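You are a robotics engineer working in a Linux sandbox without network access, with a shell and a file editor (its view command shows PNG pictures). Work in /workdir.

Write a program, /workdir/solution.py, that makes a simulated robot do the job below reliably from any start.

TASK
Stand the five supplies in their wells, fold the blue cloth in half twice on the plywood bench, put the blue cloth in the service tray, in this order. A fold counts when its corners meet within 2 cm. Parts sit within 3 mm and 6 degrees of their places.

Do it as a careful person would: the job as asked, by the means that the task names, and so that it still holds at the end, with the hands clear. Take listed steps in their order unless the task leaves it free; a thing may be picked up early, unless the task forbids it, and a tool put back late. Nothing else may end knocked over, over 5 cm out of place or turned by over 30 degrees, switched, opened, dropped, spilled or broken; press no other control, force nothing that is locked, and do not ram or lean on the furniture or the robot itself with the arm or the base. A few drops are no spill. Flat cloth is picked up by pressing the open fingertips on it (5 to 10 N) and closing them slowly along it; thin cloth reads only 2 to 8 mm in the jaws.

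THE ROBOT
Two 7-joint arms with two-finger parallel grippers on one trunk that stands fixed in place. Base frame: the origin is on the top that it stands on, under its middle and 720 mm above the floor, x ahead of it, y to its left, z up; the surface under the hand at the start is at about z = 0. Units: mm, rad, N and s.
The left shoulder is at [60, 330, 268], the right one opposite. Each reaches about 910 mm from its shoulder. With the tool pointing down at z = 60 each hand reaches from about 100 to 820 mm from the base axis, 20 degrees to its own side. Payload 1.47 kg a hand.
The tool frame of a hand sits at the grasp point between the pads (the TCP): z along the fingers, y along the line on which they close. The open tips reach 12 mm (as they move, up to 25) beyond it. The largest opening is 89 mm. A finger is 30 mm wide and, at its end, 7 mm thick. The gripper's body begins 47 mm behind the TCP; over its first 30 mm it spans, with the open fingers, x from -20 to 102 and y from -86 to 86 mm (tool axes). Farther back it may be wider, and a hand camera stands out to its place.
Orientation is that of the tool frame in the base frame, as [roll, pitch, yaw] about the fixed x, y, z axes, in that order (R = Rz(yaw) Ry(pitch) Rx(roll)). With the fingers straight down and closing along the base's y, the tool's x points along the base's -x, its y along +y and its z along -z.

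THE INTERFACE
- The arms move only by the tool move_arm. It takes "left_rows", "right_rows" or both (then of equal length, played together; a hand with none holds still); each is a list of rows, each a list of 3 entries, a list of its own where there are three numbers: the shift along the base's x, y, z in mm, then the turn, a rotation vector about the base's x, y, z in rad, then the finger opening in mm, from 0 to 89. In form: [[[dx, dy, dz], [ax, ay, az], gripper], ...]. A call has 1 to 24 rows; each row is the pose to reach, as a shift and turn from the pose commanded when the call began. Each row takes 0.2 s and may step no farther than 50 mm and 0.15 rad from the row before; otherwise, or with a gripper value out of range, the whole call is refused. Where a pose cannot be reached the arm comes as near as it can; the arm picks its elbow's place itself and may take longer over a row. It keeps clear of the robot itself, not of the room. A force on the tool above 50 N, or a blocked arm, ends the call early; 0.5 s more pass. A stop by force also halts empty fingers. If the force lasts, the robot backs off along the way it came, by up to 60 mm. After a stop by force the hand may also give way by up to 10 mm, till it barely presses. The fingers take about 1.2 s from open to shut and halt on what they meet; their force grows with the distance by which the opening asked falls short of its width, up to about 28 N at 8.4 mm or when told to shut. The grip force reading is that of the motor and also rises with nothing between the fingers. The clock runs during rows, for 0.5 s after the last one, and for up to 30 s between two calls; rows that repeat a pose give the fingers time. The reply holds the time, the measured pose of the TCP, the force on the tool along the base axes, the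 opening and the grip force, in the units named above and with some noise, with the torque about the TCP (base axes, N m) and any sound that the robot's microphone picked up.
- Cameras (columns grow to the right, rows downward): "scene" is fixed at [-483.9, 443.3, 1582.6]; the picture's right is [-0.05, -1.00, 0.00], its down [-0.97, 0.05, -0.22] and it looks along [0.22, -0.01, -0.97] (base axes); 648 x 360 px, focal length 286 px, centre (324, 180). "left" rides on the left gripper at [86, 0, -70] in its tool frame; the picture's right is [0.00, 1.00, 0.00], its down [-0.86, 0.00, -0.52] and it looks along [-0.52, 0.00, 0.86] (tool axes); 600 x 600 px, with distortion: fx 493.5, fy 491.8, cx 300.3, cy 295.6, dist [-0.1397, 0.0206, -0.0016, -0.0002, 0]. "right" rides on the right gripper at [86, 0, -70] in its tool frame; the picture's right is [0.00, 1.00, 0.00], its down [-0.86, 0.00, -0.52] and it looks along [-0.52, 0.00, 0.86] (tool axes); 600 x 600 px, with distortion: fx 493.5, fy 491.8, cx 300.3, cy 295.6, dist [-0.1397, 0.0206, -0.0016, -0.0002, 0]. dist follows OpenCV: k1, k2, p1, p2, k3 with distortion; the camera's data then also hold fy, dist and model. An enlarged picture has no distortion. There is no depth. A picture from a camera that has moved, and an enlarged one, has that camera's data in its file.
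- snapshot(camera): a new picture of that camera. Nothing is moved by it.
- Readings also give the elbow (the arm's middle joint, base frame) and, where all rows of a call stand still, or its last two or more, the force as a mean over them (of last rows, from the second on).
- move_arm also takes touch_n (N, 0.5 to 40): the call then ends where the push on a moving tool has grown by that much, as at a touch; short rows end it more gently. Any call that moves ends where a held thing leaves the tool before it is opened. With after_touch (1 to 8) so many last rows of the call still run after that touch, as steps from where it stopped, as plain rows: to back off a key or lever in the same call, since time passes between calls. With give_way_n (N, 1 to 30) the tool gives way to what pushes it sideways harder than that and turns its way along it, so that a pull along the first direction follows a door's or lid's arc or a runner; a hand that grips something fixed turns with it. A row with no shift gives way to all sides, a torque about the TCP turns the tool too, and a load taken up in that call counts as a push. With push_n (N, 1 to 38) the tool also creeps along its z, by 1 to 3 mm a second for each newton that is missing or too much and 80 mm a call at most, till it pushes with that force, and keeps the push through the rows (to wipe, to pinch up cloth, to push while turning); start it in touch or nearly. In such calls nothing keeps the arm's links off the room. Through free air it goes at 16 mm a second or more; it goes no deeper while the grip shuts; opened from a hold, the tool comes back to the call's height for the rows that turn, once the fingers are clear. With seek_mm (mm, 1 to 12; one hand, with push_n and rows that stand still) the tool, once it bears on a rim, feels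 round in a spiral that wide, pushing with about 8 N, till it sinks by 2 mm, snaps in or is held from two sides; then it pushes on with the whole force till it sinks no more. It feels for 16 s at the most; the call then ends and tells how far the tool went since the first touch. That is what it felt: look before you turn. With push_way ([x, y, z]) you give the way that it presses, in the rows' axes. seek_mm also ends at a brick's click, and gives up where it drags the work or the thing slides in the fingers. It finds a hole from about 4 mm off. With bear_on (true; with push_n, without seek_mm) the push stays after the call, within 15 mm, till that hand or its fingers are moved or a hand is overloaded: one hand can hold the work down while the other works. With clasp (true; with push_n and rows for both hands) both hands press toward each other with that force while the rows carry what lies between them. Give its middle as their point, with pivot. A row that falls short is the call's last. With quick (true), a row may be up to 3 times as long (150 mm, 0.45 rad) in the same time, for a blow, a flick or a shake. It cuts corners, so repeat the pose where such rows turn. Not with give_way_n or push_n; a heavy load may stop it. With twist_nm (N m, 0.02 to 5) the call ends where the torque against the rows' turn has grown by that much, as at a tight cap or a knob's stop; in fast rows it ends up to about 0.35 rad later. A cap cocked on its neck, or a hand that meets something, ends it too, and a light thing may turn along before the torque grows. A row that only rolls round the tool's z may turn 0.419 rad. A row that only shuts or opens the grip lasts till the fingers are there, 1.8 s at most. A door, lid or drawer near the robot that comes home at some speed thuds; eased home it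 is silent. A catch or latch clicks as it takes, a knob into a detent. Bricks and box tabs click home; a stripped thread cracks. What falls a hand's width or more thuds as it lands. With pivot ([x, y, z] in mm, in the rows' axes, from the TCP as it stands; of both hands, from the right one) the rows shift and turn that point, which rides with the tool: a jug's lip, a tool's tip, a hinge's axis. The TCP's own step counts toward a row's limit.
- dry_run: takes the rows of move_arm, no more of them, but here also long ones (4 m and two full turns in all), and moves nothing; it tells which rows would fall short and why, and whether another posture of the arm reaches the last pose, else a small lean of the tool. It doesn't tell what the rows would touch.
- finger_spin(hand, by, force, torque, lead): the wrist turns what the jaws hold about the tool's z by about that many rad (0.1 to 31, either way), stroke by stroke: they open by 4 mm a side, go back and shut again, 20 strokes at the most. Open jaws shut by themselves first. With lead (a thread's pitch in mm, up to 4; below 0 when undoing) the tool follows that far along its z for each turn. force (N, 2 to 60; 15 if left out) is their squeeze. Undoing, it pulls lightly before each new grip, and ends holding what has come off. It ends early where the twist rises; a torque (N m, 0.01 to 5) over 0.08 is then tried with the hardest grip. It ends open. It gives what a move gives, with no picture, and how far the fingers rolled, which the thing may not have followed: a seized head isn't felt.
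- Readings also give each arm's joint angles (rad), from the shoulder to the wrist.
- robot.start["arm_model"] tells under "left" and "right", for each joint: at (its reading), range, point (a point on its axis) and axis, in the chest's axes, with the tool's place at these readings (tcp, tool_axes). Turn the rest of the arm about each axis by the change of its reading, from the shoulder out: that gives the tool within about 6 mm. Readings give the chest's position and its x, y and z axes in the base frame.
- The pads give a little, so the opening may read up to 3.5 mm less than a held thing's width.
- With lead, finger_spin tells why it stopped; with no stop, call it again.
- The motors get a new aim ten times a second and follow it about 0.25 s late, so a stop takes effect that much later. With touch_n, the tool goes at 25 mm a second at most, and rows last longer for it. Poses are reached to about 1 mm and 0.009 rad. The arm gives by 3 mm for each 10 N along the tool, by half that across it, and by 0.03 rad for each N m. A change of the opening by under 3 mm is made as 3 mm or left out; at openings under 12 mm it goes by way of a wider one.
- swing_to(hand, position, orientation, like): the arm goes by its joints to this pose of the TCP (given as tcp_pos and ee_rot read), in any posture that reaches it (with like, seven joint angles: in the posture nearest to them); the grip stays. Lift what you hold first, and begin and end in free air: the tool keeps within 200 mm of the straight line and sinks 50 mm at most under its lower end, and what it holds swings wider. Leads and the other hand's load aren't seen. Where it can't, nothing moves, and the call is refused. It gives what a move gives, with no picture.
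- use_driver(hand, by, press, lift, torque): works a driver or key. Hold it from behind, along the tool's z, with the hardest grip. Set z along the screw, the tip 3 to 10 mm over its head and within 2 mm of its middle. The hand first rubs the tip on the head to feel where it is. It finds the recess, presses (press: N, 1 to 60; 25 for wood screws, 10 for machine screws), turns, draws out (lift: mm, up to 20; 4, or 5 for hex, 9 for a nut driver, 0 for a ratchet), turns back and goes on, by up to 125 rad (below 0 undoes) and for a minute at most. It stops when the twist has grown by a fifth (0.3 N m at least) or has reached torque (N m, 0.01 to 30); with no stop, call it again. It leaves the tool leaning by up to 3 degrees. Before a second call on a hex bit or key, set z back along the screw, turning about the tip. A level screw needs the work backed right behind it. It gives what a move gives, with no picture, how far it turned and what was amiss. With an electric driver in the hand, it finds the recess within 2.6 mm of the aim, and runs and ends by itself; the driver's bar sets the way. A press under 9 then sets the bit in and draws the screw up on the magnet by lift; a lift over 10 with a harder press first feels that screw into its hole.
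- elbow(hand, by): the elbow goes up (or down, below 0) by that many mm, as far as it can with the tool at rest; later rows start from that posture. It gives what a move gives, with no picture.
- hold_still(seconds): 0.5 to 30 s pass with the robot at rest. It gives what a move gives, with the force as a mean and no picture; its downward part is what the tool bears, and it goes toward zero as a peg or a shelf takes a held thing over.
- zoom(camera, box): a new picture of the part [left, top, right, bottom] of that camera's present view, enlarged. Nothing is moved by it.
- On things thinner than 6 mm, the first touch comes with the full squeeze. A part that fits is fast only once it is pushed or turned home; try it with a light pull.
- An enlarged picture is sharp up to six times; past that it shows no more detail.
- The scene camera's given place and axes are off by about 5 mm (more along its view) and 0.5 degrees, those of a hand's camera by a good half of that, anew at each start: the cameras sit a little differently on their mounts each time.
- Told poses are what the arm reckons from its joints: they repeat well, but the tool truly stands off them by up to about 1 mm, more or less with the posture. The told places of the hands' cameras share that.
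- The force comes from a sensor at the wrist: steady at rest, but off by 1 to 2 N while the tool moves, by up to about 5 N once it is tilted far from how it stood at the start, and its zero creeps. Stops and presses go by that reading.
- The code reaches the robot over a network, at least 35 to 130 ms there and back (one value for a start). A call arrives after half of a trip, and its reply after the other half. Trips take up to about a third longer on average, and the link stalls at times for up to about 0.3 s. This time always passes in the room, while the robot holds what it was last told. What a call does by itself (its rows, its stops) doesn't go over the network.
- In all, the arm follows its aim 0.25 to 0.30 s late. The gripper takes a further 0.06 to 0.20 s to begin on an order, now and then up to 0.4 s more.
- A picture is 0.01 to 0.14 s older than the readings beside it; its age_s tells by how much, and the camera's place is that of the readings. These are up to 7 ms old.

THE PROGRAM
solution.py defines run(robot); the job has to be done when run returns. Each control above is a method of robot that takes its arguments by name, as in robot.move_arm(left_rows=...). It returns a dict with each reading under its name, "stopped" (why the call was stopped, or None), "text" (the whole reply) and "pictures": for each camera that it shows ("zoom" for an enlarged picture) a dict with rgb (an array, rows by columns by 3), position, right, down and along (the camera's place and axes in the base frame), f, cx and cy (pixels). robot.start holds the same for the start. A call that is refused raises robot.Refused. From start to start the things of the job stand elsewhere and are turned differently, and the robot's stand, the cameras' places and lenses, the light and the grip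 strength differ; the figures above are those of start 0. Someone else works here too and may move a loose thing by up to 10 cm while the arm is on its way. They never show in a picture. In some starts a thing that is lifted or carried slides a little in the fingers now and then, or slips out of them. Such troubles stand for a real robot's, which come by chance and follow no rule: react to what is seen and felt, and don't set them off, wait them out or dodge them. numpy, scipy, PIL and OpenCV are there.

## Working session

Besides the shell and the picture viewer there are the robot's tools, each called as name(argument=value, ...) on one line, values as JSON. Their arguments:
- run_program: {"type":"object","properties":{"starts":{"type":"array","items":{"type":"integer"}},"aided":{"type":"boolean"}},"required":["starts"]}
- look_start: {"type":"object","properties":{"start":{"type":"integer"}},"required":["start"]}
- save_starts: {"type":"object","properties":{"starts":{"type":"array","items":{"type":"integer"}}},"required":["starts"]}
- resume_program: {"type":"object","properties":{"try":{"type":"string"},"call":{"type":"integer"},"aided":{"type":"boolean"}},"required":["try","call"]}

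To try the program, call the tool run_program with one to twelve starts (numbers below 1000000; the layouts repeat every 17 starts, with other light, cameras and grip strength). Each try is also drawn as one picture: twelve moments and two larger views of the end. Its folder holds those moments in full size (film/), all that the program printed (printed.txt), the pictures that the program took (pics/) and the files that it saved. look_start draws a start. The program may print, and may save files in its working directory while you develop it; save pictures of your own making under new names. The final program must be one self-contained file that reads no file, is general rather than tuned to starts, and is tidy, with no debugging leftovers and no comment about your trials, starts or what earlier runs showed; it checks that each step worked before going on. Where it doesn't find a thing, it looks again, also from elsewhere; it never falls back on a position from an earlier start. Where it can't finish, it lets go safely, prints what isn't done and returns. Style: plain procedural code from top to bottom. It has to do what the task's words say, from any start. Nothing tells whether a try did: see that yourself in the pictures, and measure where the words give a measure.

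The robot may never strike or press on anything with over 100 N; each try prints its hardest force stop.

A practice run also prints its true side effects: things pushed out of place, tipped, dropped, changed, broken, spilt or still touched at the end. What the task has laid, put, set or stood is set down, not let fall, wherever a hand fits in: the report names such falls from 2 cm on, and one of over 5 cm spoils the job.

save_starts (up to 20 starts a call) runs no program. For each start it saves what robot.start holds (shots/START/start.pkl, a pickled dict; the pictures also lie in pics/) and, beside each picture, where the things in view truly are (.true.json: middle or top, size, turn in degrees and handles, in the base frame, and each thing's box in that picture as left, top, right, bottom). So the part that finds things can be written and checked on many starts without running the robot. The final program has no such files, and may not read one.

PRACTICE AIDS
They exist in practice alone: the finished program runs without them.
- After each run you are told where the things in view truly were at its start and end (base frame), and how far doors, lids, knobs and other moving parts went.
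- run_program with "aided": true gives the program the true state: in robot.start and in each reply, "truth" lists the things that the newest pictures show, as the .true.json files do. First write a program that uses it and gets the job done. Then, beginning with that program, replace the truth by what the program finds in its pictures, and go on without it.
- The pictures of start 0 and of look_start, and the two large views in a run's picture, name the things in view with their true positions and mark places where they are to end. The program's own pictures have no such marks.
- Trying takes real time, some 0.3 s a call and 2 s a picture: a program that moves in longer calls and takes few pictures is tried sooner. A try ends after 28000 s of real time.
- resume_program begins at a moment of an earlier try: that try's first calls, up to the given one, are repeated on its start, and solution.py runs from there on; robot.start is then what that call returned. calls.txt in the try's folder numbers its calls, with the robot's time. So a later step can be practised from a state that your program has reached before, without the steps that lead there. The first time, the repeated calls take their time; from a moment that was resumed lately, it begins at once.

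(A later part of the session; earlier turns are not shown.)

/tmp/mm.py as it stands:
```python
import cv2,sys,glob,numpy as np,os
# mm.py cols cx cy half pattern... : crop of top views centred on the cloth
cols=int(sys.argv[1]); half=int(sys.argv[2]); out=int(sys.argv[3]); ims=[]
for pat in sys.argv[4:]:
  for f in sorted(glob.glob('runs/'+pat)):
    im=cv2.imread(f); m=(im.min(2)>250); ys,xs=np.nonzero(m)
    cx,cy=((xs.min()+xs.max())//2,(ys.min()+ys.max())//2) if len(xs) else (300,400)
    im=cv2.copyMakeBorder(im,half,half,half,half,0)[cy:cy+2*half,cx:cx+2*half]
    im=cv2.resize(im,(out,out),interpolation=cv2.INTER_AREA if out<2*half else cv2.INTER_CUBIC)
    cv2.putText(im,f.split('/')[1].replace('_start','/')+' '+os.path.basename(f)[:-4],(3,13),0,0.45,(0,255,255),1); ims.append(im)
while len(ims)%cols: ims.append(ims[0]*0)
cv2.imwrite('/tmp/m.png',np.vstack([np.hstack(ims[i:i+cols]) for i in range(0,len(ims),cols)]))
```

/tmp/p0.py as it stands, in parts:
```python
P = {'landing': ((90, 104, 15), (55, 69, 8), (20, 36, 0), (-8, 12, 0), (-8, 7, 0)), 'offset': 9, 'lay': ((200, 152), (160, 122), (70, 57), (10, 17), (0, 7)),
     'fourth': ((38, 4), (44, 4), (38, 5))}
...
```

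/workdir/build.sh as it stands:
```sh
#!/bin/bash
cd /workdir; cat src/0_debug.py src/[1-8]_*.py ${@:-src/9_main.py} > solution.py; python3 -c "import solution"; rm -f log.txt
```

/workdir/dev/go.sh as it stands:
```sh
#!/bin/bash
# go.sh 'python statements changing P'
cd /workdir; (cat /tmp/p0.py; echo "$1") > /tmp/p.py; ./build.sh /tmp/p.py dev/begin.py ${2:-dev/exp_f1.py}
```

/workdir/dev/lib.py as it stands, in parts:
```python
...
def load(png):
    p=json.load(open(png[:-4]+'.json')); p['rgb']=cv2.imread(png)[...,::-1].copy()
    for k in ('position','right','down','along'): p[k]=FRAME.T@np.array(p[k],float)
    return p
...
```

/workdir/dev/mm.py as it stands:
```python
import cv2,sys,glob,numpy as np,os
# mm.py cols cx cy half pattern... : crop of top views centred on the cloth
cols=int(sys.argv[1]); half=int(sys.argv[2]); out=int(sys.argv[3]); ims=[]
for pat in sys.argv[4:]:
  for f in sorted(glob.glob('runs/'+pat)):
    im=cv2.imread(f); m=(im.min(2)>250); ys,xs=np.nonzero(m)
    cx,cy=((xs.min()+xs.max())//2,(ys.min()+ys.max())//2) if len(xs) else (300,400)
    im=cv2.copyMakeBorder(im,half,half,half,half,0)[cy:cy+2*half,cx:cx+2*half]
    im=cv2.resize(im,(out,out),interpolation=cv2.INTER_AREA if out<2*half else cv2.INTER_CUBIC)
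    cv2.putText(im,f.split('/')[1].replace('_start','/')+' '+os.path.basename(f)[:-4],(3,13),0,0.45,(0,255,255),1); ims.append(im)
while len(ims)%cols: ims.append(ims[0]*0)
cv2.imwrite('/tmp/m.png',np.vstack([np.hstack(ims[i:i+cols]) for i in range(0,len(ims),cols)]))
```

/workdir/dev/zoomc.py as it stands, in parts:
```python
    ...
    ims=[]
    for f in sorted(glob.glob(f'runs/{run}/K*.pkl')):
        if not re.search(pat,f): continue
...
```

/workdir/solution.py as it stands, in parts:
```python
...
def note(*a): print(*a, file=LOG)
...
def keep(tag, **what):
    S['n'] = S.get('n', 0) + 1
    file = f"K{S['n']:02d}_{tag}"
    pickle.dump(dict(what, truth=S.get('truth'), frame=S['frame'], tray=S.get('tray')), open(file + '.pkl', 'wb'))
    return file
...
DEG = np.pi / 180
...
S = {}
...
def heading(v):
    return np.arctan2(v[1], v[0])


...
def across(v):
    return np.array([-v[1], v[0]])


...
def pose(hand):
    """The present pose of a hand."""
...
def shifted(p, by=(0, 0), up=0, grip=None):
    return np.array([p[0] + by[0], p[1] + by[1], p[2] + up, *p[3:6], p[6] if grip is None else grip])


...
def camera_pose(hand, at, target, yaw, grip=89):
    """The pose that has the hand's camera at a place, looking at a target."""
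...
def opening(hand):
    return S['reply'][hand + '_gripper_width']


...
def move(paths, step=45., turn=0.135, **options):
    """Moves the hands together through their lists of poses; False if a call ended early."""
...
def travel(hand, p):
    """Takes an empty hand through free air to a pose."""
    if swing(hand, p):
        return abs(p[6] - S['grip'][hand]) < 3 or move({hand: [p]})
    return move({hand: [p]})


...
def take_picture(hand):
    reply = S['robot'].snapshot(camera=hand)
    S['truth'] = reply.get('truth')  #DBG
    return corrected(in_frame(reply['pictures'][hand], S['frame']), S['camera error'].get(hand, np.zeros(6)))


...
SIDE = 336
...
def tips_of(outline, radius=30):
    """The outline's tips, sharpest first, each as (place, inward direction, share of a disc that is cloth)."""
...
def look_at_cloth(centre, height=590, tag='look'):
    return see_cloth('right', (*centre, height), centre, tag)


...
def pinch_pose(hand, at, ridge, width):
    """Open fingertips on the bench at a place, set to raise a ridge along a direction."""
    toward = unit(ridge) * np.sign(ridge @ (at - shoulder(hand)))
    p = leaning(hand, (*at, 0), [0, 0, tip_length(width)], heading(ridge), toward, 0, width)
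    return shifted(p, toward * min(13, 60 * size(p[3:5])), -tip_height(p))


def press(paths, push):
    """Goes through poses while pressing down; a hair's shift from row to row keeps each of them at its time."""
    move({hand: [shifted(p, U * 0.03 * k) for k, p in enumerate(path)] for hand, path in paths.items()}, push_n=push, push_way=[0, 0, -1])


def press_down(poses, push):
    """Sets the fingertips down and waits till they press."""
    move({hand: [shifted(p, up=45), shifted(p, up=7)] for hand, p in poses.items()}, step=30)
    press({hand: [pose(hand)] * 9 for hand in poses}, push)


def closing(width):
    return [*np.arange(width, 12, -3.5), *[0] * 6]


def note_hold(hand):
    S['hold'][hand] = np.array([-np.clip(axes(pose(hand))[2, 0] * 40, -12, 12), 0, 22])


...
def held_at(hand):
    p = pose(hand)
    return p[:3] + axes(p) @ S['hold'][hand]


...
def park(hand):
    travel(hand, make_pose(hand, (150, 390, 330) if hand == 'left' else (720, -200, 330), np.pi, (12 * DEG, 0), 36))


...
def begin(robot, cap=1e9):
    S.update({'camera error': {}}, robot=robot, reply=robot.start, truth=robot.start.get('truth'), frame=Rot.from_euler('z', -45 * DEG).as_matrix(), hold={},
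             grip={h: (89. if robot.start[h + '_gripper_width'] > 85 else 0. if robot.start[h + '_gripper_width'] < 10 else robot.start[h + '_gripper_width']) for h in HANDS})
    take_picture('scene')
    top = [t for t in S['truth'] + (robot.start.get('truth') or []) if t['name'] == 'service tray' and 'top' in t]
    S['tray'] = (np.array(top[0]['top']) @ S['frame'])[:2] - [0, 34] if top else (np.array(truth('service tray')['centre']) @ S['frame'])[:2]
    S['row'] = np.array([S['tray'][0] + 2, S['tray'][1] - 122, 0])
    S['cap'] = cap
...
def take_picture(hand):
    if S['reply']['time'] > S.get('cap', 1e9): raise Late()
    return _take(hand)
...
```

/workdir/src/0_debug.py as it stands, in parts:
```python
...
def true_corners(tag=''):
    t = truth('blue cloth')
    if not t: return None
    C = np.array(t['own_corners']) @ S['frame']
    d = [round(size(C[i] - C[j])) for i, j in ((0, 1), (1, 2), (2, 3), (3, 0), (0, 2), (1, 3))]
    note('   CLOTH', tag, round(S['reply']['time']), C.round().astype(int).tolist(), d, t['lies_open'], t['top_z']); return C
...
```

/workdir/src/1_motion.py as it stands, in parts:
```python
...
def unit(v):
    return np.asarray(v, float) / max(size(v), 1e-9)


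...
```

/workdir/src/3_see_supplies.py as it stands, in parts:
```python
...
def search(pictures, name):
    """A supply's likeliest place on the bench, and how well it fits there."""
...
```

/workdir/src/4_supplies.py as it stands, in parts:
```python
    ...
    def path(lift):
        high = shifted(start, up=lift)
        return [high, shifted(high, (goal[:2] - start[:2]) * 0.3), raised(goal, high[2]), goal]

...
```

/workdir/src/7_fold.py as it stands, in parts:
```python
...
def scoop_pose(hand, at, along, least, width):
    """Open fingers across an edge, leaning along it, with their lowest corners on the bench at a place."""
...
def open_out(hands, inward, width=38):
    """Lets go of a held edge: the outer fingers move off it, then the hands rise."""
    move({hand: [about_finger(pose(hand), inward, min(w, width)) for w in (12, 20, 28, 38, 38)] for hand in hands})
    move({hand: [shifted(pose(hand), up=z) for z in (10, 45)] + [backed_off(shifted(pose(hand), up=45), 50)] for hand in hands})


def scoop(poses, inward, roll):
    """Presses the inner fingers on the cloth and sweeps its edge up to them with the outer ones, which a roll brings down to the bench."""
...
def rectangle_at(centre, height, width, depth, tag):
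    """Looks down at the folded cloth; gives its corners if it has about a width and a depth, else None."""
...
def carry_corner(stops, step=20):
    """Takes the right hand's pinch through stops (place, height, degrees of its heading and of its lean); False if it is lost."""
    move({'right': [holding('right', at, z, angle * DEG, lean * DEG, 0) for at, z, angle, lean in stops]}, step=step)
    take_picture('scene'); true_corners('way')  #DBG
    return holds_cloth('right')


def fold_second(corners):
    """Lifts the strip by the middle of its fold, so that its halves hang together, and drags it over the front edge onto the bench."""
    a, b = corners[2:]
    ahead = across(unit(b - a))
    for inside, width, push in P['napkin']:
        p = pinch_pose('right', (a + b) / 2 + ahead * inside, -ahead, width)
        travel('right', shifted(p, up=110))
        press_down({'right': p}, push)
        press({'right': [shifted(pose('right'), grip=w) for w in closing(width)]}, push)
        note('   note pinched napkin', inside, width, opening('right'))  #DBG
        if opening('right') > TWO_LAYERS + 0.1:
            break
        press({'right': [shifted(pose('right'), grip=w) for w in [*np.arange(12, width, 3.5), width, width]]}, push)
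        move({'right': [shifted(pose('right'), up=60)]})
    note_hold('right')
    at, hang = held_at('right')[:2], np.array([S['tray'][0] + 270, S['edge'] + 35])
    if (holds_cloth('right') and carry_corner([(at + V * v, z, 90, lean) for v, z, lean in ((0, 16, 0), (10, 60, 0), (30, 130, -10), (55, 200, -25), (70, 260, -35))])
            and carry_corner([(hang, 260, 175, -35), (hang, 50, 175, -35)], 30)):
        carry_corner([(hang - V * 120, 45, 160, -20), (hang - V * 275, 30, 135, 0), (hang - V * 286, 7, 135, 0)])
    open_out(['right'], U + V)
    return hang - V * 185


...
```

View /tmp/m.png

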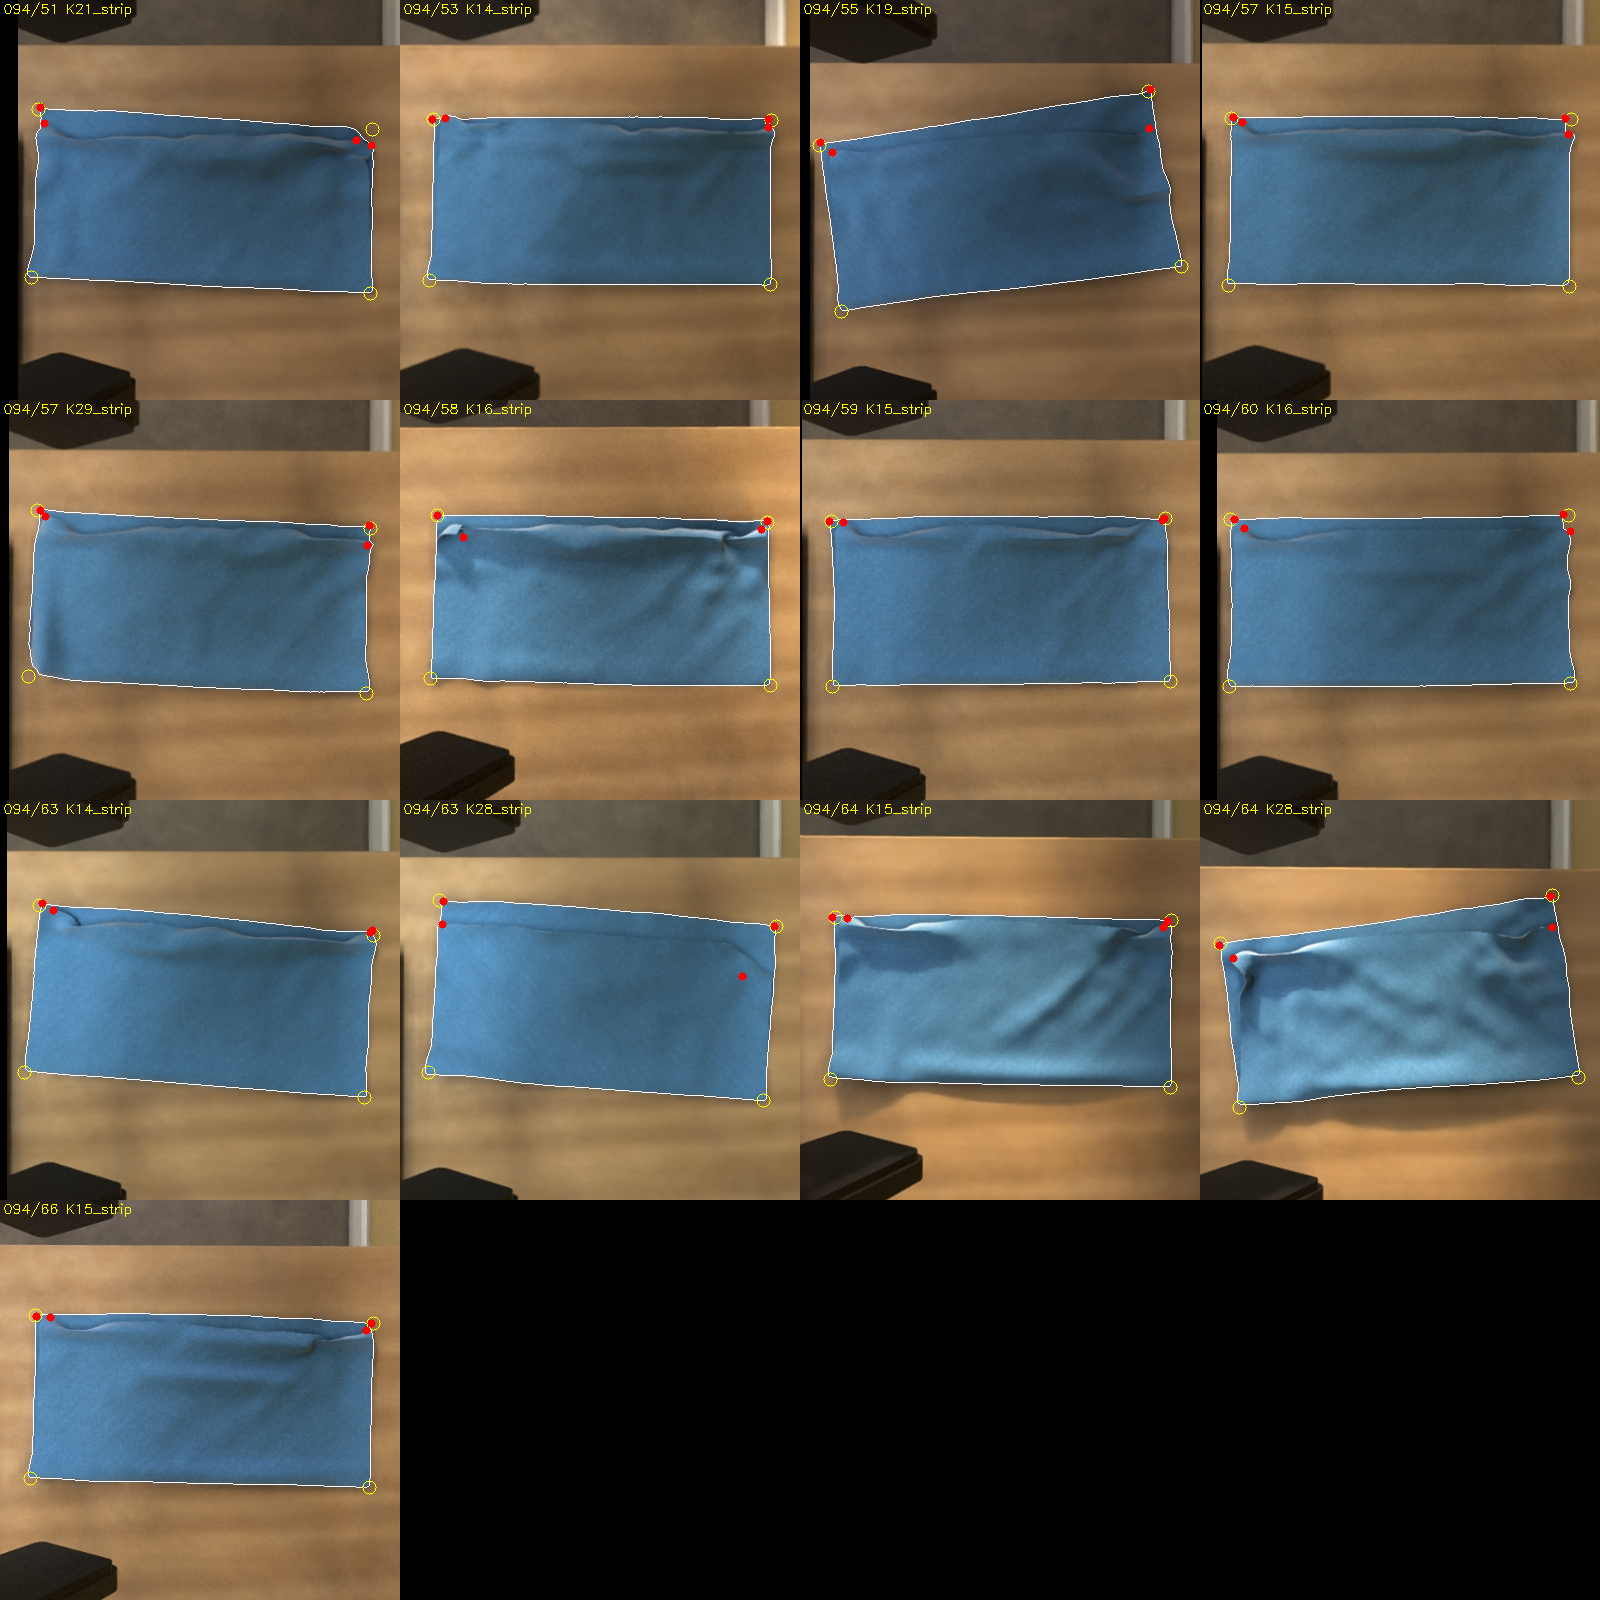

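```bash
cd /workdir; for r in $(ls runs | grep -E '^07[1-9]|^08[0-9]|^09[23]'); do echo "$r $(grep -E 'CLOTH (square|tray|strip)' runs/$r/log.txt | awk '{k=$2; sub(/.*\]\] /,""); print k, $0}' | cut -c1-40 | tr '\n' ' ')"; done; python3 dev/mm.py 5 150 320 '091*/K*square.png' '094*/K*square.png'
```

```text
071_start0 strip [323, 15, 333, 5, 332, 324] 0.5 19 square [20, 19, 26, 17, 11, 27] 0.25 27. tray [204, 11, 187, 50, 202, 189] 0.21 6 
071_start1 
071_start10 
071_start15 strip [319, 32, 332, 51, 337, 317] 0.45  
071_start2 strip [326, 19, 330, 14, 332, 324] 0.51  square [38, 27, 16, 5, 19, 34] 0.25 28.0 tray [44, 28, 8, 18, 17, 33] 0.24 43.0 
071_start3 strip [6, 335, 17, 325, 331, 330] 0.5 17 square [23, 33, 33, 21, 23, 16] 0.26 24. tray [126, 30, 32, 122, 97, 23] 0.29 54. 
071_start4 strip [329, 18, 332, 3, 329, 332] 0.5 18 square [19, 14, 5, 9, 11, 15] 0.26 23.0 square [25, 14, 3, 12, 13, 17] 0.25 28.0 square [34, 20, 11, 11, 15, 30] 0.23 38. tray [36, 14, 8, 22, 27, 16] 0.24 27.0 
071_start5 strip [326, 9, 330, 18, 325, 332] 0.51 2 square [22, 15, 22, 23, 12, 22] 0.27 23. tray [16, 6, 26, 15, 18, 23] 0.25 33.0 
071_start6 strip [302, 19, 304, 14, 304, 302] 0.49  square [34, 22, 11, 10, 15, 31] 0.25 33. tray [37, 20, 18, 17, 20, 38] 0.23 51.0 
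071_start7 strip [15, 332, 3, 325, 326, 331] 0.51 1 
071_start8 strip [325, 6, 330, 9, 327, 328] 0.5 18. square [8, 13, 6, 8, 13, 11] 0.26 20.0 square [15, 20, 5, 15, 10, 24] 0.25 25.0 tray [31, 27, 2, 9, 10, 28] 0.24 30.0 
071_start9 strip [324, 10, 331, 4, 328, 327] 0.5 17 square [7, 2, 19, 15, 7, 19] 0.26 21.0 tray [18, 17, 21, 14, 9, 20] 0.24 30.0 
072_start8 strip [325, 6, 330, 9, 327, 328] 0.5 18. square [25, 20, 26, 3, 27, 24] 0.26 24.0 tray [24, 18, 32, 2, 32, 26] 0.26 34.0 
073_start8 strip [325, 6, 330, 9, 327, 328] 0.5 18. square [23, 24, 44, 4, 45, 23] 0.25 33.0 tray [15, 37, 53, 4, 49, 18] 0.25 34.0 
074_start8 strip [325, 6, 330, 9, 327, 328] 0.5 18. square [23, 11, 22, 6, 19, 28] 0.27 22.0 
075_start10 
076_start8 strip [325, 6, 330, 9, 327, 328] 0.5 18. square [10, 156, 193, 130, 155, 131] 0.3 
077_start8 strip [325, 6, 330, 9, 327, 328] 0.5 18. square [32, 35, 117, 158, 54, 127] 0.3 3 
078_start8 strip [325, 6, 330, 9, 327, 328] 0.5 18. 
079_start8 strip [288, 14, 317, 18, 300, 305] 0.47  
080_start8 strip [325, 6, 330, 9, 327, 328] 0.5 18. square [15, 4, 26, 14, 15, 24] 0.26 27.0 
081_start8 strip [325, 6, 330, 9, 327, 328] 0.5 18. square [17, 21, 31, 3, 30, 17] 0.26 24.0 tray [16, 22, 40, 3, 37, 20] 0.26 31.0 
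082_start8 strip [325, 6, 330, 9, 327, 328] 0.5 18. square [87, 20, 105, 16, 89, 103] 0.26 2 
083_start8 strip [325, 6, 330, 9, 327, 328] 0.5 18. square [58, 49, 12, 18, 9, 45] 0.25 26.0 
084_start8 strip [325, 6, 330, 9, 327, 328] 0.5 18. square [11, 9, 6, 6, 4, 11] 0.26 16.0 tray [18, 9, 5, 15, 14, 13] 0.26 22.0 
085_start8 square [11, 9, 6, 6, 4, 11] 0.26 16.0 tray [25, 11, 18, 7, 14, 29] 0.27 27.0 
086_start8 square [11, 9, 6, 6, 4, 11] 0.26 16.0 tray [20, 6, 5, 26, 23, 7] 0.27 24.0 
087_start8 square [11, 9, 6, 6, 4, 11] 0.26 16.0 square [12, 10, 5, 6, 4, 11] 0.26 16.0 
088_start8 square [11, 9, 6, 6, 4, 11] 0.26 16.0 square [12, 10, 7, 7, 5, 11] 0.26 16.0 tray [4, 5, 4, 7, 6, 7] 0.26 21.0 
089_start8 strip [325, 6, 330, 9, 327, 328] 0.5 18. square [4, 7, 8, 9, 6, 12] 0.26 17.0 tray [5, 6, 6, 9, 8, 9] 0.26 22.0 
092_start47 strip [327, 9, 337, 9, 335, 330] 0.49 18 
093_start47 strip [327, 9, 337, 9, 335, 330] 0.49 18 
```

View /tmp/m.png

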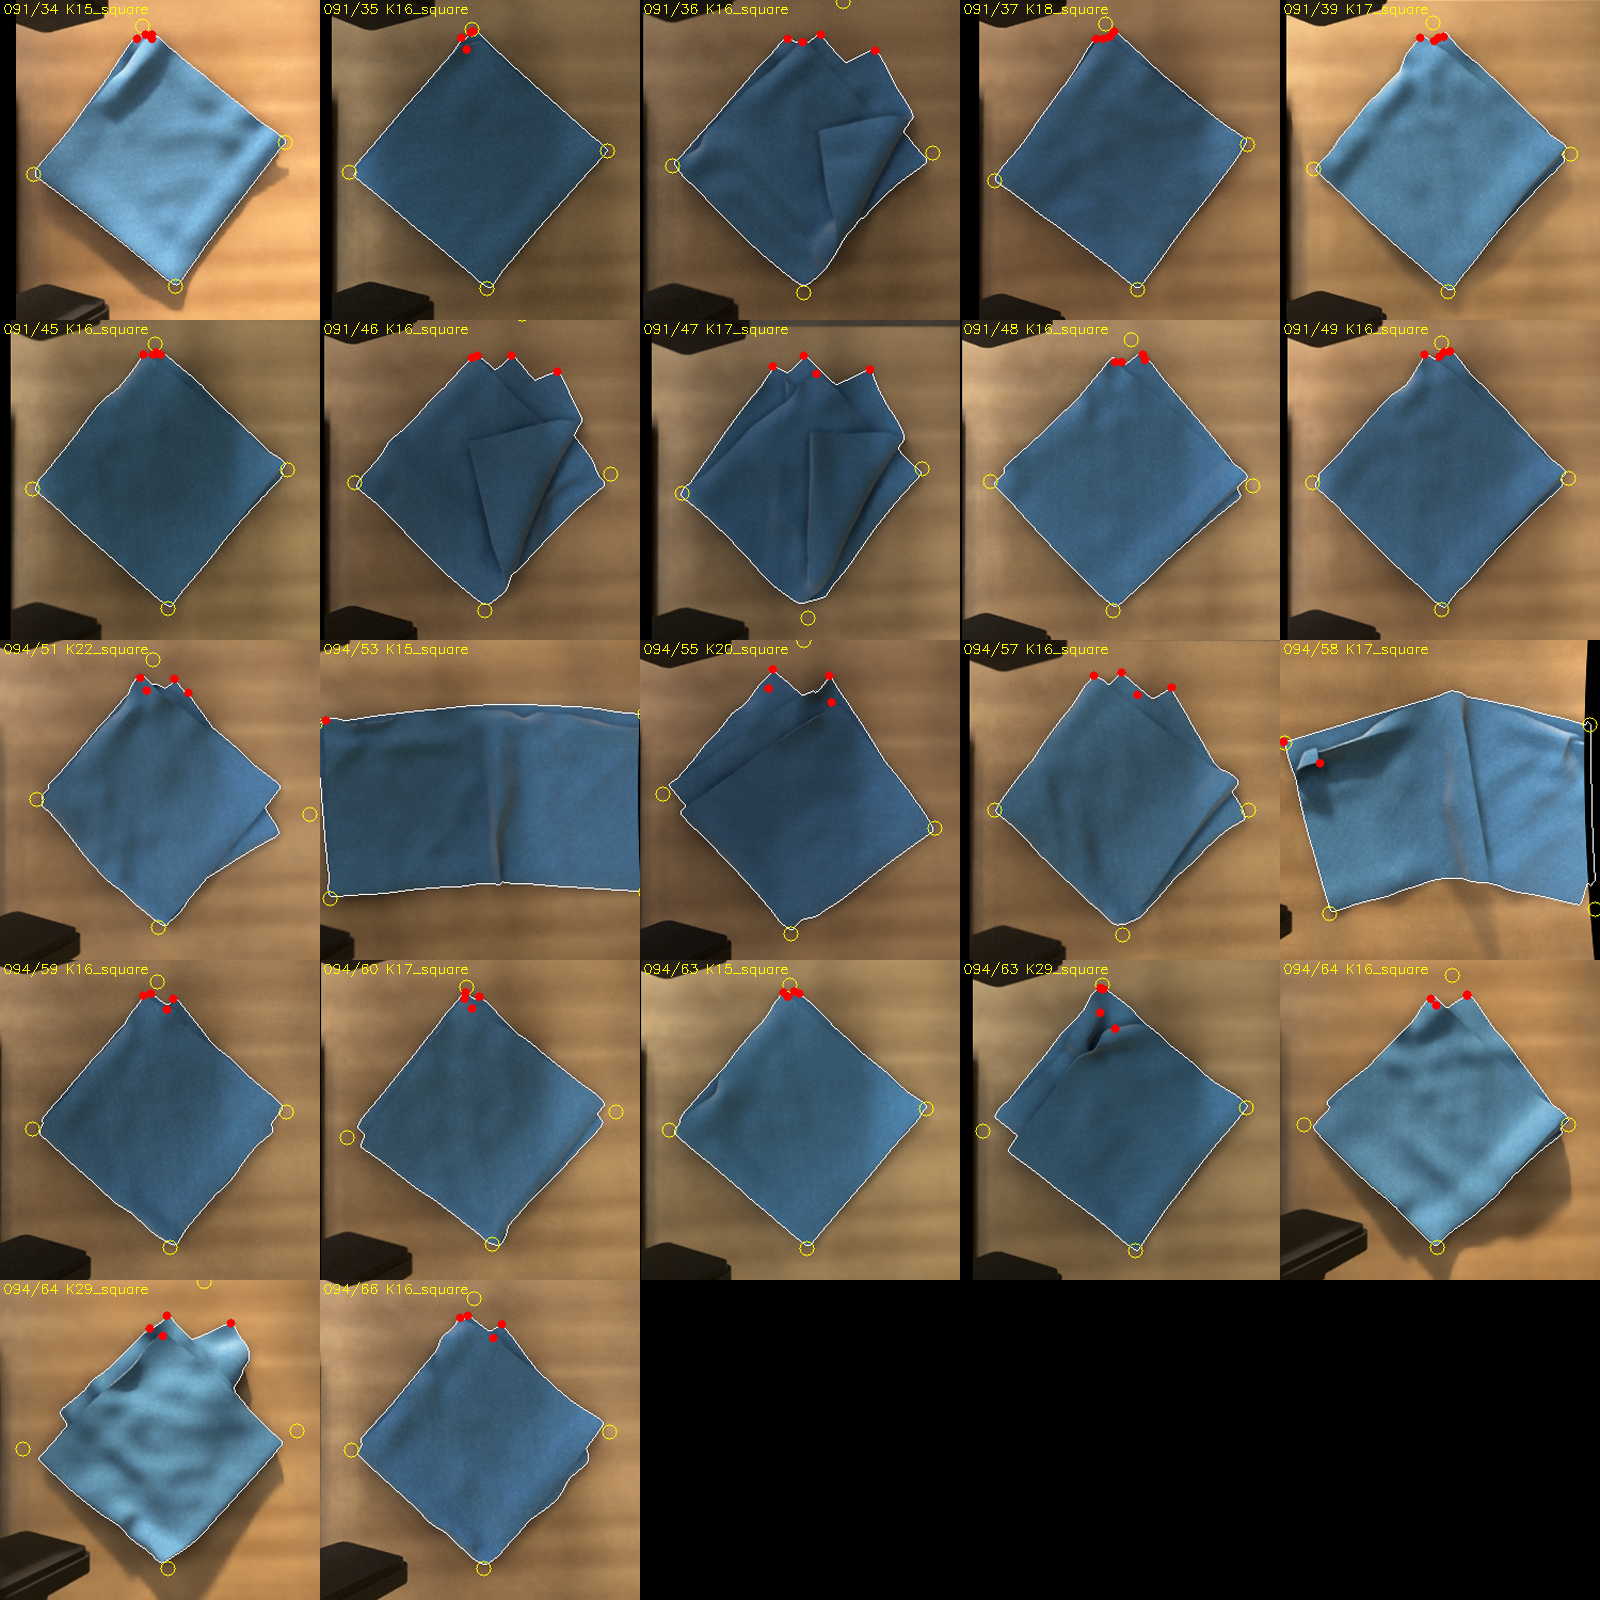

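```bash
cd /workdir; cat dev/exp_q1.py; for r in 092_start47 093_start47; do echo == $r; tail -22 runs/$r/solution.py | grep -E "for|P.update" ; grep -E "note" runs/$r/log.txt | tail -14; cat runs/$r/printed.txt | tail -12; done; cat dev/exp_m1.py; cat dev/begin.py; cat dev/p0.py
```

```text
def run(robot):
    begin(robot)
    S['edge'] = S['tray'][1] + 248
    S['work'] = np.array([max(S['tray'][0], 345), min(S['edge'], 368)])
    corners = rectangle_at(np.array([S['work'][0] + 323, S['edge'] - 150]), 420, SIDE, SIDE / 2, 'strip')
    a, b = corners[2:]
    along = unit(b - a); ahead = across(along)
    if ahead[1] < 0: ahead = -ahead
    for off in (0, 62, -62, 124, -124):
        t = S['reply']['time']
        pinch('right', pinch_pose('right', (a + b) / 2 + along * off + ahead * P['inside'], -ahead, P['width']), P['push'])
        print(off, opening('right'), round(S['reply']['time'] - t, 1))
        keep('pinch', picture=take_picture('right'))
        let_go('right')
== 092_start47
    for off in (0, 62, -62, 124, -124):
   note sides strip [330. 163. 335. 158.] [0, 1, 2, 1] 54632
   note pinched right 42.0 4.3
   note pinched right 42.0 4.3
   note pinched right 42.0 4.3
   note pinched right 42.0 2.3
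   note pinched right 42.0 2.6
0 4.3 15.8
62 4.3 17.8
-62 4.3 17.0
124 2.3 17.0
-124 2.6 18.5
== 093_start47
    for off in (0, 62, -62, 124, -124):
   note sides strip [331. 163. 334. 158.] [0, 1, 1, 1] 54602
   note pinched right 42.0 3.3
   note pinched right 42.0 2.6
   note pinched right 42.0 4.3
   note pinched right 42.0 3.3
   note pinched right 42.0 2.6
0 3.3 19.3
62 2.6 17.8
-62 4.3 13.8
124 3.3 13.2
-124 2.6 17.5

def side_look(tag, target, z=60):
    travel('left', camera_pose('left', np.array([target[0] - 170, target[1] + 190, 230]), [*target, z], -45 * DEG))
    keep(tag, picture=take_picture('left')); true_corners(tag)

def fold_middle(corners):
    middle, along = corners.mean(0), unit(corners[0] - corners[1] + corners[3] - corners[2])
    width = P['width']
    p = pinch_pose('right', middle + along * P['offset'] + across(along) * P['side'], -across(along), width)
    travel('right', shifted(p, up=110))
    press_down({'right': p}, P['push'])
    press({'right': [shifted(pose('right'), grip=w) for w in closing(width)]}, P['push'])
    note_hold('right')
    side_look('pinched', middle, 10)
    p = pose('right')
    move({'right': [shifted(p, up=50)]}, step=25)
    keep('lift', picture=take_picture('left')); true_corners('lift')
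    move({'right': [shifted(p, up=185), shifted(p, along * 70, 185)]}, step=25)
    move({'right': [pose('right')] * 4})
    keep('hang', picture=take_picture('left')); true_corners('hang')
    park_left()
    move({'right': [shifted(p, along * a, z) for a, z in P['lay']]}, step=16)
    keep('laid', picture=take_picture('right')); true_corners('laid')
    S['edge grips'] = {'right': None}
    open_out(along)
    return rectangle_at(middle - along * 50, 330, SIDE / 2, SIDE / 2, 'square')

def run(robot):
    begin(robot)
    S['edge'] = S['tray'][1] + 248
    S['work'] = np.array([max(S['tray'][0], 345), min(S['edge'], 368)])
    corners = rectangle_at(np.array([S['work'][0] + 323, S['edge'] - 150]), 420, SIDE, SIDE / 2, 'strip')
    corners = fold_middle(corners)
    side_look('side', corners.mean(0), 10)


class Late(Exception): pass
def begin(robot, cap=1e9):
    S.update({'camera error': {}}, robot=robot, reply=robot.start, truth=robot.start.get('truth'), frame=Rot.from_euler('z', -45 * DEG).as_matrix(), hold={},
             grip={h: (89. if robot.start[h + '_gripper_width'] > 85 else 0. if robot.start[h + '_gripper_width'] < 10 else robot.start[h + '_gripper_width']) for h in HANDS})
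    take_picture('scene')
    top = [t for t in S['truth'] + (robot.start.get('truth') or []) if t['name'] == 'service tray' and 'top' in t]
    S['tray'] = (np.array(top[0]['top']) @ S['frame'])[:2] - [0, 34] if top else (np.array(truth('service tray')['centre']) @ S['frame'])[:2]
    S['row'] = np.array([S['tray'][0] + 2, S['tray'][1] - 122, 0])
    S['cap'] = cap
_take = take_picture
def take_picture(hand):
    if S['reply']['time'] > S.get('cap', 1e9): raise Late()
    return _take(hand)
def true_calibration(hand='right'):
    """camera error from the true boxes is not known: use the wells, as the real program does"""
    travel('left', make_pose('left', (100, 330, 330), np.pi))
    calibrate('right', [(200, 260, 450, 250), (120, 100, 280, 350), (200, 200, 280, 180), (50, 110, 280, 110)])
P = {'landing': ((90, 104, 15), (55, 69, 8), (20, 36, 0), (-8, 12, 0), (-8, 7, 0)), 'offset': 9, 'lay': ((200, 152), (160, 122), (70, 57), (10, 17), (0, 7)),
     'fourth': ((38, 4), (44, 4), (38, 5))}
P.update(second=((30,3),(30,4),(42,3)), side=0, way=[[(0.25,80,0)],[(0.5,138,0)],[(0.68,104,10)],[(0.8,69,10)],[(0.93,36,10)],[(1.0,14,10),(1.0,10,10)]])
P.update(step=30, hang=[[(-60,150,0)],[(-130,290,0),(-130,340,0)],[(60,340,0),(60,340,0),(60,340,0)],[(40,315,0),(-20,275,0)],[(-120,210,0)],[(-228,135,22)]], landing2=((90,104,15),(55,69,8),(20,36,0),(-2,14,0),(-2,9,0)))
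P.update(width=40, inside=14, push=8, napkin=[[(0,10,60,0,0)],[(0,30,130,-10,0)],[(0,55,200,-25,0)],[(0,70,260,-40,0),(110,70,260,-40,0),(110,70,260,-40,0)],[(100,70,215,-40,0),(50,70,170,-40,0)],[(-60,70,60,-30,0),(-110,70,14,-10,0),(-125,70,7,0,0)]])
P.update(off=0, off2=0, again=36)
```

```bash
cd /workdir; mkdir -p dev/old/v8; cp src/*.py dev/old/v8/; cat > dev/exp_r1.py <<'E'

def closed_tip(outline):
    tip = min(tips_of(outline), key=lambda t: t[0][1])
    return tip[0], tip[1]

def rehang(outline, depth, roll, shake):
    corner, inward = closed_tip(outline)
    angle = heading(across(inward)) / DEG
    scoop({'right': scoop_pose('right', corner + inward * (depth / 2 - 2), across(inward), 0, depth + 4)}, inward, roll)
    note('   note corner', opening('right'))
    at, hang = held_at('right')[:2], np.array([S['tray'][0] + 270, S['edge'] + 35])
    carry_corner([(at + V * v, z, angle, 0) for v, z in ((0, 25), (10, 60), (30, 130), (55, 200), (70, 265))], 30)
    if shake:
        p = pose('right')
        move({'right': [shifted(p, up=z) for z in (30, 0, 30, 0, 30, 0, 0)]})
    travel('left', camera_pose('left', np.array([at[0] - 200, at[1] + 250, 230]), [at[0], at[1] + 70, 150], -45 * DEG))
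    keep('hang', picture=take_picture('left'))
    park('left')
    carry_corner([(hang, 265, 180, 0), (hang, 50, 180, 0)], 30)
    carry_corner([(hang - V * 120, 45, 180, 0), (hang - V * 275, 30, 180, 0), (hang - V * 286, 7, 180, 0)])
    open_out(['right'], V, 20)
    return hang - V * 185

def run(robot):
    begin(robot)
    S['edge'] = S['tray'][1] + 248
    S['work'] = np.array([max(S['tray'][0], 345), min(S['edge'], 368)])
    S['diagonal'] = V
    corners = rectangle_at(np.array([S['work'][0] + 323, S['edge'] - 150]), 420, SIDE, SIDE / 2, 'strip')
    centre = fold_second(corners)
    for k in range(2):
        centre = rehang(look_at_cloth(centre, 330, 'square'), 30, 6, k)
    look_at_cloth(centre, 330, 'square')
E
python3 - <<'E'
import re
s=open('/workdir/src/7_fold.py').read()
old=s[s.index("    for inside, width, push in P['napkin']:"):s.index("    note_hold('right')\n    at, hang")]
new='''    inside, width, push = P['napkin']
    p = pinch_pose('right', (a + b) / 2 + ahead * inside, -ahead, width)
    travel('right', shifted(p, up=110))
    press_down({'right': p}, push)
    press({'right': [shifted(pose('right'), grip=w) for w in closing(width)]}, push)
    note('   note pinched napkin', inside, width, push, opening('right'))  #DBG
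'''
open('/workdir/src/7_fold.py','w').write(s.replace(old,new))
E
cp dev/p0.py /tmp/p0.py; dev/go.sh "P.update(napkin=(14,40,8))" dev/exp_r1.py; python3 -m py_compile solution.py
```

```text
(no output)
```

resume_program(try="091_start47", call=92, aided=true)

```text
start 47: the program ran to its end; ended at 335 s after 63 calls; force stops 0; side effects: none; picture: runs/095_start47/film.png
truly, at the start (base frame, mm): contact spray can middle [101.0, 124.0, 62.0], turned 129.0 degrees; flux bottle middle [318.0, 120.0, 16.0], turned 134.0 degrees; solder tube middle [179.0, -13.0, 47.0], turned -146.0 degrees; paste jar middle [223.0, 130.0, 36.0], turned 120.0 degrees; blue cloth middle [591.0, -548.0, 19.0], its own corners [[650.0, -647.0, 12.0], [660.0, -549.0, 1.0], [571.0, -490.0, 1.0], [484.0, -640.0, 1.0]], 23% lying open; plywood bench top [99.0, -184.0, 0.0], turned 135.0 degrees; service tray top [335.0, -117.0, 4.0], turned 135.0 degrees; service tray middle [311.0, -141.0, 15.0], turned 135.0 degrees; supplies mat middle [160.0, 68.0, 6.0], turned 134.0 degrees
truly, at the end (base frame, mm): contact spray can middle [101.0, 124.0, 62.0], turned 129.0 degrees; flux bottle middle [318.0, 120.0, 16.0], turned 134.0 degrees; solder tube middle [179.0, -13.0, 47.0], turned -146.0 degrees; paste jar middle [223.0, 130.0, 36.0], turned 120.0 degrees; blue cloth middle [578.0, -296.0, 6.0], its own corners [[681.0, -280.0, 8.0], [638.0, -188.0, 1.0], [701.0, -293.0, 5.0], [698.0, -310.0, 7.0]], 29% lying open; plywood bench top [99.0, -184.0, 0.0], turned 135.0 degrees; service tray top [335.0, -117.0, 4.0], turned 135.0 degrees; service tray middle [311.0, -141.0, 15.0], turned 135.0 degrees; supplies mat middle [160.0, 68.0, 6.0],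 turned 134.0 degrees
```

```bash
cd /workdir; cat > dev/mix.py <<'E'
import cv2,sys,glob,numpy as np,os,pickle,re
# mix.py run regex cols size : top views where they exist (cropped), else the raw pictures
run,pat,cols,out=sys.argv[1],sys.argv[2],int(sys.argv[3]),int(sys.argv[4]); half=int(os.environ.get('HALF',160)); ims=[]
for f in sorted(glob.glob(f'runs/{run}/K*.pkl')):
    if not re.search(pat,os.path.basename(f)): continue
    if os.path.exists(f[:-3]+'png'):
        im=cv2.imread(f[:-3]+'png'); ys,xs=np.nonzero(im.min(2)>250)
        cx,cy=((xs.min()+xs.max())//2,(ys.min()+ys.max())//2) if len(xs) else (300,400)
        im=cv2.copyMakeBorder(im,half,half,half,half,0)[cy:cy+2*half,cx:cx+2*half]
    else: im=np.ascontiguousarray(pickle.load(open(f,'rb'))['picture']['rgb'][...,::-1])
    im=cv2.resize(im,(out,out),interpolation=cv2.INTER_AREA if out<len(im) else cv2.INTER_CUBIC)
    cv2.putText(im,f.split('/')[1].replace('_start','/')+' '+os.path.basename(f)[:-4],(3,13),0,0.45,(0,255,255),1); ims.append(im)
while len(ims)%cols: ims.append(ims[0]*0)
cv2.imwrite('/tmp/m.png',np.vstack([np.hstack(ims[i:i+cols]) for i in range(0,len(ims),cols)]))
E
python3 dev/mix.py 095_start47 'square|hang' 3 400; grep -E "note (pinch|corner)|>>|CLOTH square" runs/095_start47/log.txt | cut -c1-170
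```

```text
   note pinched napkin 14 40 8 2.6
   CLOTH square 242 [[585, 320, 1], [545, 322, 1], [641, 336, 4], [650, 325, 8]] [40, 97, 15, 66, 59, 105] 0.29 29.0
   note corner 3.3
   CLOTH square 287 [[635, 304, 1], [563, 317, 5], [681, 305, 4], [687, 295, 9]] [73, 119, 12, 53, 46, 126] 0.3 28.0
   note corner 5.9
   CLOTH square 335 [[680, 284, 8], [584, 318, 1], [703, 288, 5], [713, 274, 7]] [102, 123, 17, 34, 24, 136] 0.29 28.0
```

View /tmp/m.png

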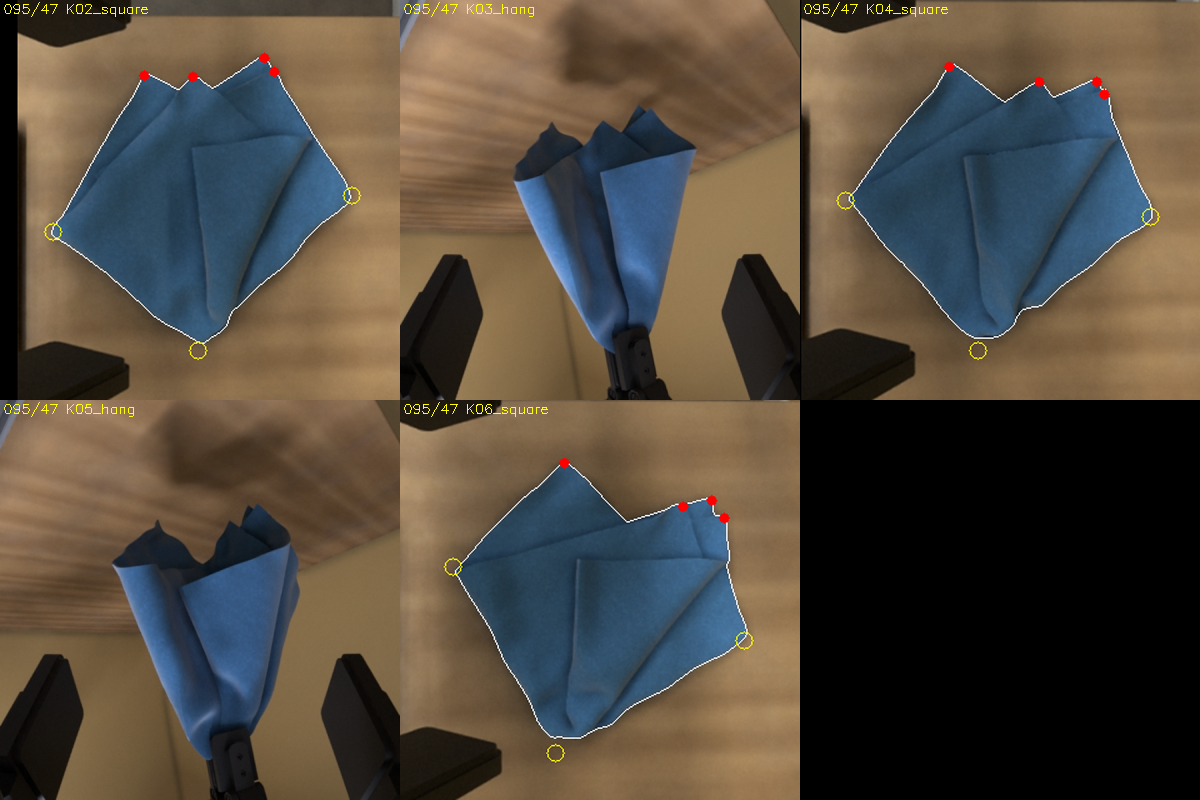

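```bash
cd /workdir; for r in $(ls runs | grep ^091); do echo -n "$r "; grep -B8 -m1 "CLOTH way" runs/$r/log.txt | grep -E "^ *[0-9.]+ +r " | tail -1 | sed 's/.* w\([0-9.]*\) .*/\1/'; echo; done | tr '\n' ' '; cat > dev/exp_q2.py <<'E'
import os, time
def run(robot):
    begin(robot)
    print(os.getcwd(), time.time(), os.path.exists('/workdir/dev/p0.py'))
    try:
        k = int(open('/workdir/dev/count').read()); open('/workdir/dev/count', 'w').write(str(k + 1))
    except Exception as e:
        print(e); k = 0
    inside, width, push = P['variants'][k % len(P['variants'])]
    S['edge'] = S['tray'][1] + 248
    S['work'] = np.array([max(S['tray'][0], 345), min(S['edge'], 368)])
    corners = rectangle_at(np.array([S['work'][0] + 323, S['edge'] - 150]), 420, SIDE, SIDE / 2, 'strip')
    C0 = true_corners()
    a, b = corners[2:]
    ahead = across(unit(b - a))
    p = pinch_pose('right', (a + b) / 2 + ahead * inside, -ahead, width)
    travel('right', shifted(p, up=110))
    press_down({'right': p}, push)
    keep('down', picture=take_picture('right'))
    press({'right': [shifted(pose('right'), grip=w) for w in closing(width)]}, push)
    keep('pinch', picture=take_picture('right')); take_picture('scene')
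    print(inside, width, push, opening('right'), C0.round().tolist(), (true_corners() - C0).round().tolist(), time.time())
E
echo 0 > dev/count; dev/go.sh "P.update(variants=[(14,40,3),(14,60,4)])" dev/exp_q2.py
```

```text
091_start34 4.0  091_start35 4.9  091_start36 2.9  091_start37 3.9  091_start39 5.2  091_start44  091_start45 5.0  091_start46 2.8  091_start47 2.3  091_start48 3.6  091_start49 5.1  091_start50 4.0  
```

resume_program(try="091_start47", call=92, aided=true)

```text
start 47: the program ran to its end; ended at 216 s after 12 calls; force stops 0; side effects: screen cloth is still touched; picture: runs/096_start47/film.png
truly, at the start (base frame, mm): contact spray can middle [101.0, 124.0, 62.0], turned 129.0 degrees; flux bottle middle [318.0, 120.0, 16.0], turned 134.0 degrees; solder tube middle [179.0, -13.0, 47.0], turned -146.0 degrees; paste jar middle [223.0, 130.0, 36.0], turned 120.0 degrees; blue cloth middle [591.0, -548.0, 19.0], its own corners [[650.0, -647.0, 12.0], [660.0, -549.0, 1.0], [571.0, -490.0, 1.0], [484.0, -640.0, 1.0]], 23% lying open; plywood bench top [99.0, -184.0, 0.0], turned 135.0 degrees; service tray top [335.0, -117.0, 4.0], turned 135.0 degrees; service tray middle [311.0, -141.0, 15.0], turned 135.0 degrees; supplies mat middle [160.0, 68.0, 6.0], turned 134.0 degrees
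truly, at the end (base frame, mm): contact spray can middle [101.0, 124.0, 62.0], turned 129.0 degrees; flux bottle middle [318.0, 120.0, 16.0], turned 134.0 degrees; solder tube middle [179.0, -13.0, 47.0], turned -146.0 degrees; glue tube middle [150.0, 64.0, 42.0], turned -146.0 degrees; paste jar middle [223.0, 130.0, 36.0], turned 120.0 degrees; blue cloth middle [620.0, -323.0, 4.0], its own corners [[782.0, -391.0, 7.0], [553.0, -164.0, 5.0], [551.0, -156.0, 1.0], [789.0, -389.0, 3.0]], 47% lying open; plywood bench top [99.0, -184.0, 0.0], turned 135.0 degrees; service tray top [335.0, -117.0, 4.0], turned 135.0 degrees; service tray middle [311.0, -141.0, 15.0], turned 135.0 degrees; supplies mat middle [160.0, 68.0, 6.0], turned 134.0 degrees
/workdir/runs/096_start47 1798198552.4201684 True
14 40 3 4.3 [[833.0, 288.0, 8.0], [506.0, 288.0, 4.0], [499.0, 292.0, 1.0], [836.0, 296.0, 3.0]] [[-4.0, -12.0, -1.0], [1.0, -13.0, 1.0], [1.0, -13.0, 0.0], [-3.0, -13.0, 0.0]] 1798198586.5194595
```

resume_program(try="091_start47", call=92, aided=true)

```text
start 47: the program ran to its end; ended at 218 s after 12 calls; force stops 0; side effects: screen cloth is still touched; picture: runs/097_start47/film.png
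truly, at the start (base frame, mm): contact spray can middle [101.0, 124.0, 62.0], turned 129.0 degrees; flux bottle middle [318.0, 120.0, 16.0], turned 134.0 degrees; solder tube middle [179.0, -13.0, 47.0], turned -146.0 degrees; paste jar middle [223.0, 130.0, 36.0], turned 120.0 degrees; blue cloth middle [591.0, -548.0, 19.0], its own corners [[650.0, -647.0, 12.0], [660.0, -549.0, 1.0], [571.0, -490.0, 1.0], [484.0, -640.0, 1.0]], 23% lying open; plywood bench top [99.0, -184.0, 0.0], turned 135.0 degrees; service tray top [335.0, -117.0, 4.0], turned 135.0 degrees; service tray middle [311.0, -141.0, 15.0], turned 135.0 degrees; supplies mat middle [160.0, 68.0, 6.0], turned 134.0 degrees
truly, at the end (base frame, mm): contact spray can middle [101.0, 124.0, 62.0], turned 129.0 degrees; flux bottle middle [318.0, 120.0, 16.0], turned 134.0 degrees; solder tube middle [179.0, -13.0, 47.0], turned -146.0 degrees; glue tube middle [150.0, 64.0, 42.0], turned -146.0 degrees; paste jar middle [223.0, 130.0, 36.0], turned 120.0 degrees; blue cloth middle [616.0, -327.0, 5.0], its own corners [[771.0, -396.0, 7.0], [540.0, -177.0, 5.0], [538.0, -168.0, 1.0], [778.0, -395.0, 3.0]], 45% lying open; plywood bench top [99.0, -184.0, 0.0], turned 135.0 degrees; service tray top [335.0, -117.0, 4.0], turned 135.0 degrees; service tray middle [311.0, -141.0, 15.0], turned 135.0 degrees; supplies mat middle [160.0, 68.0, 6.0], turned 134.0 degrees
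/workdir/runs/097_start47 1798198626.5451374 True
14 60 4 3.6 [[833.0, 288.0, 8.0], [506.0, 288.0, 4.0], [499.0, 292.0, 1.0], [836.0, 296.0, 3.0]] [[-8.0, -23.0, -1.0], [1.0, -31.0, 1.0], [1.0, -30.0, 0.0], [-6.0, -25.0, 0.0]] 1798198671.8360147
```

```bash
cd /workdir; cat runs/09[67]*/printed.txt; python3 dev/mix.py '09[67]*' 'down|pinch' 4 400
```

```text
/workdir/runs/096_start47 1798198552.4201684 True
14 40 3 4.3 [[833.0, 288.0, 8.0], [506.0, 288.0, 4.0], [499.0, 292.0, 1.0], [836.0, 296.0, 3.0]] [[-4.0, -12.0, -1.0], [1.0, -13.0, 1.0], [1.0, -13.0, 0.0], [-3.0, -13.0, 0.0]] 1798198586.5194595
/workdir/runs/097_start47 1798198626.5451374 True
14 60 4 3.6 [[833.0, 288.0, 8.0], [506.0, 288.0, 4.0], [499.0, 292.0, 1.0], [836.0, 296.0, 3.0]] [[-8.0, -23.0, -1.0], [1.0, -31.0, 1.0], [1.0, -30.0, 0.0], [-6.0, -25.0, 0.0]] 1798198671.8360147
```

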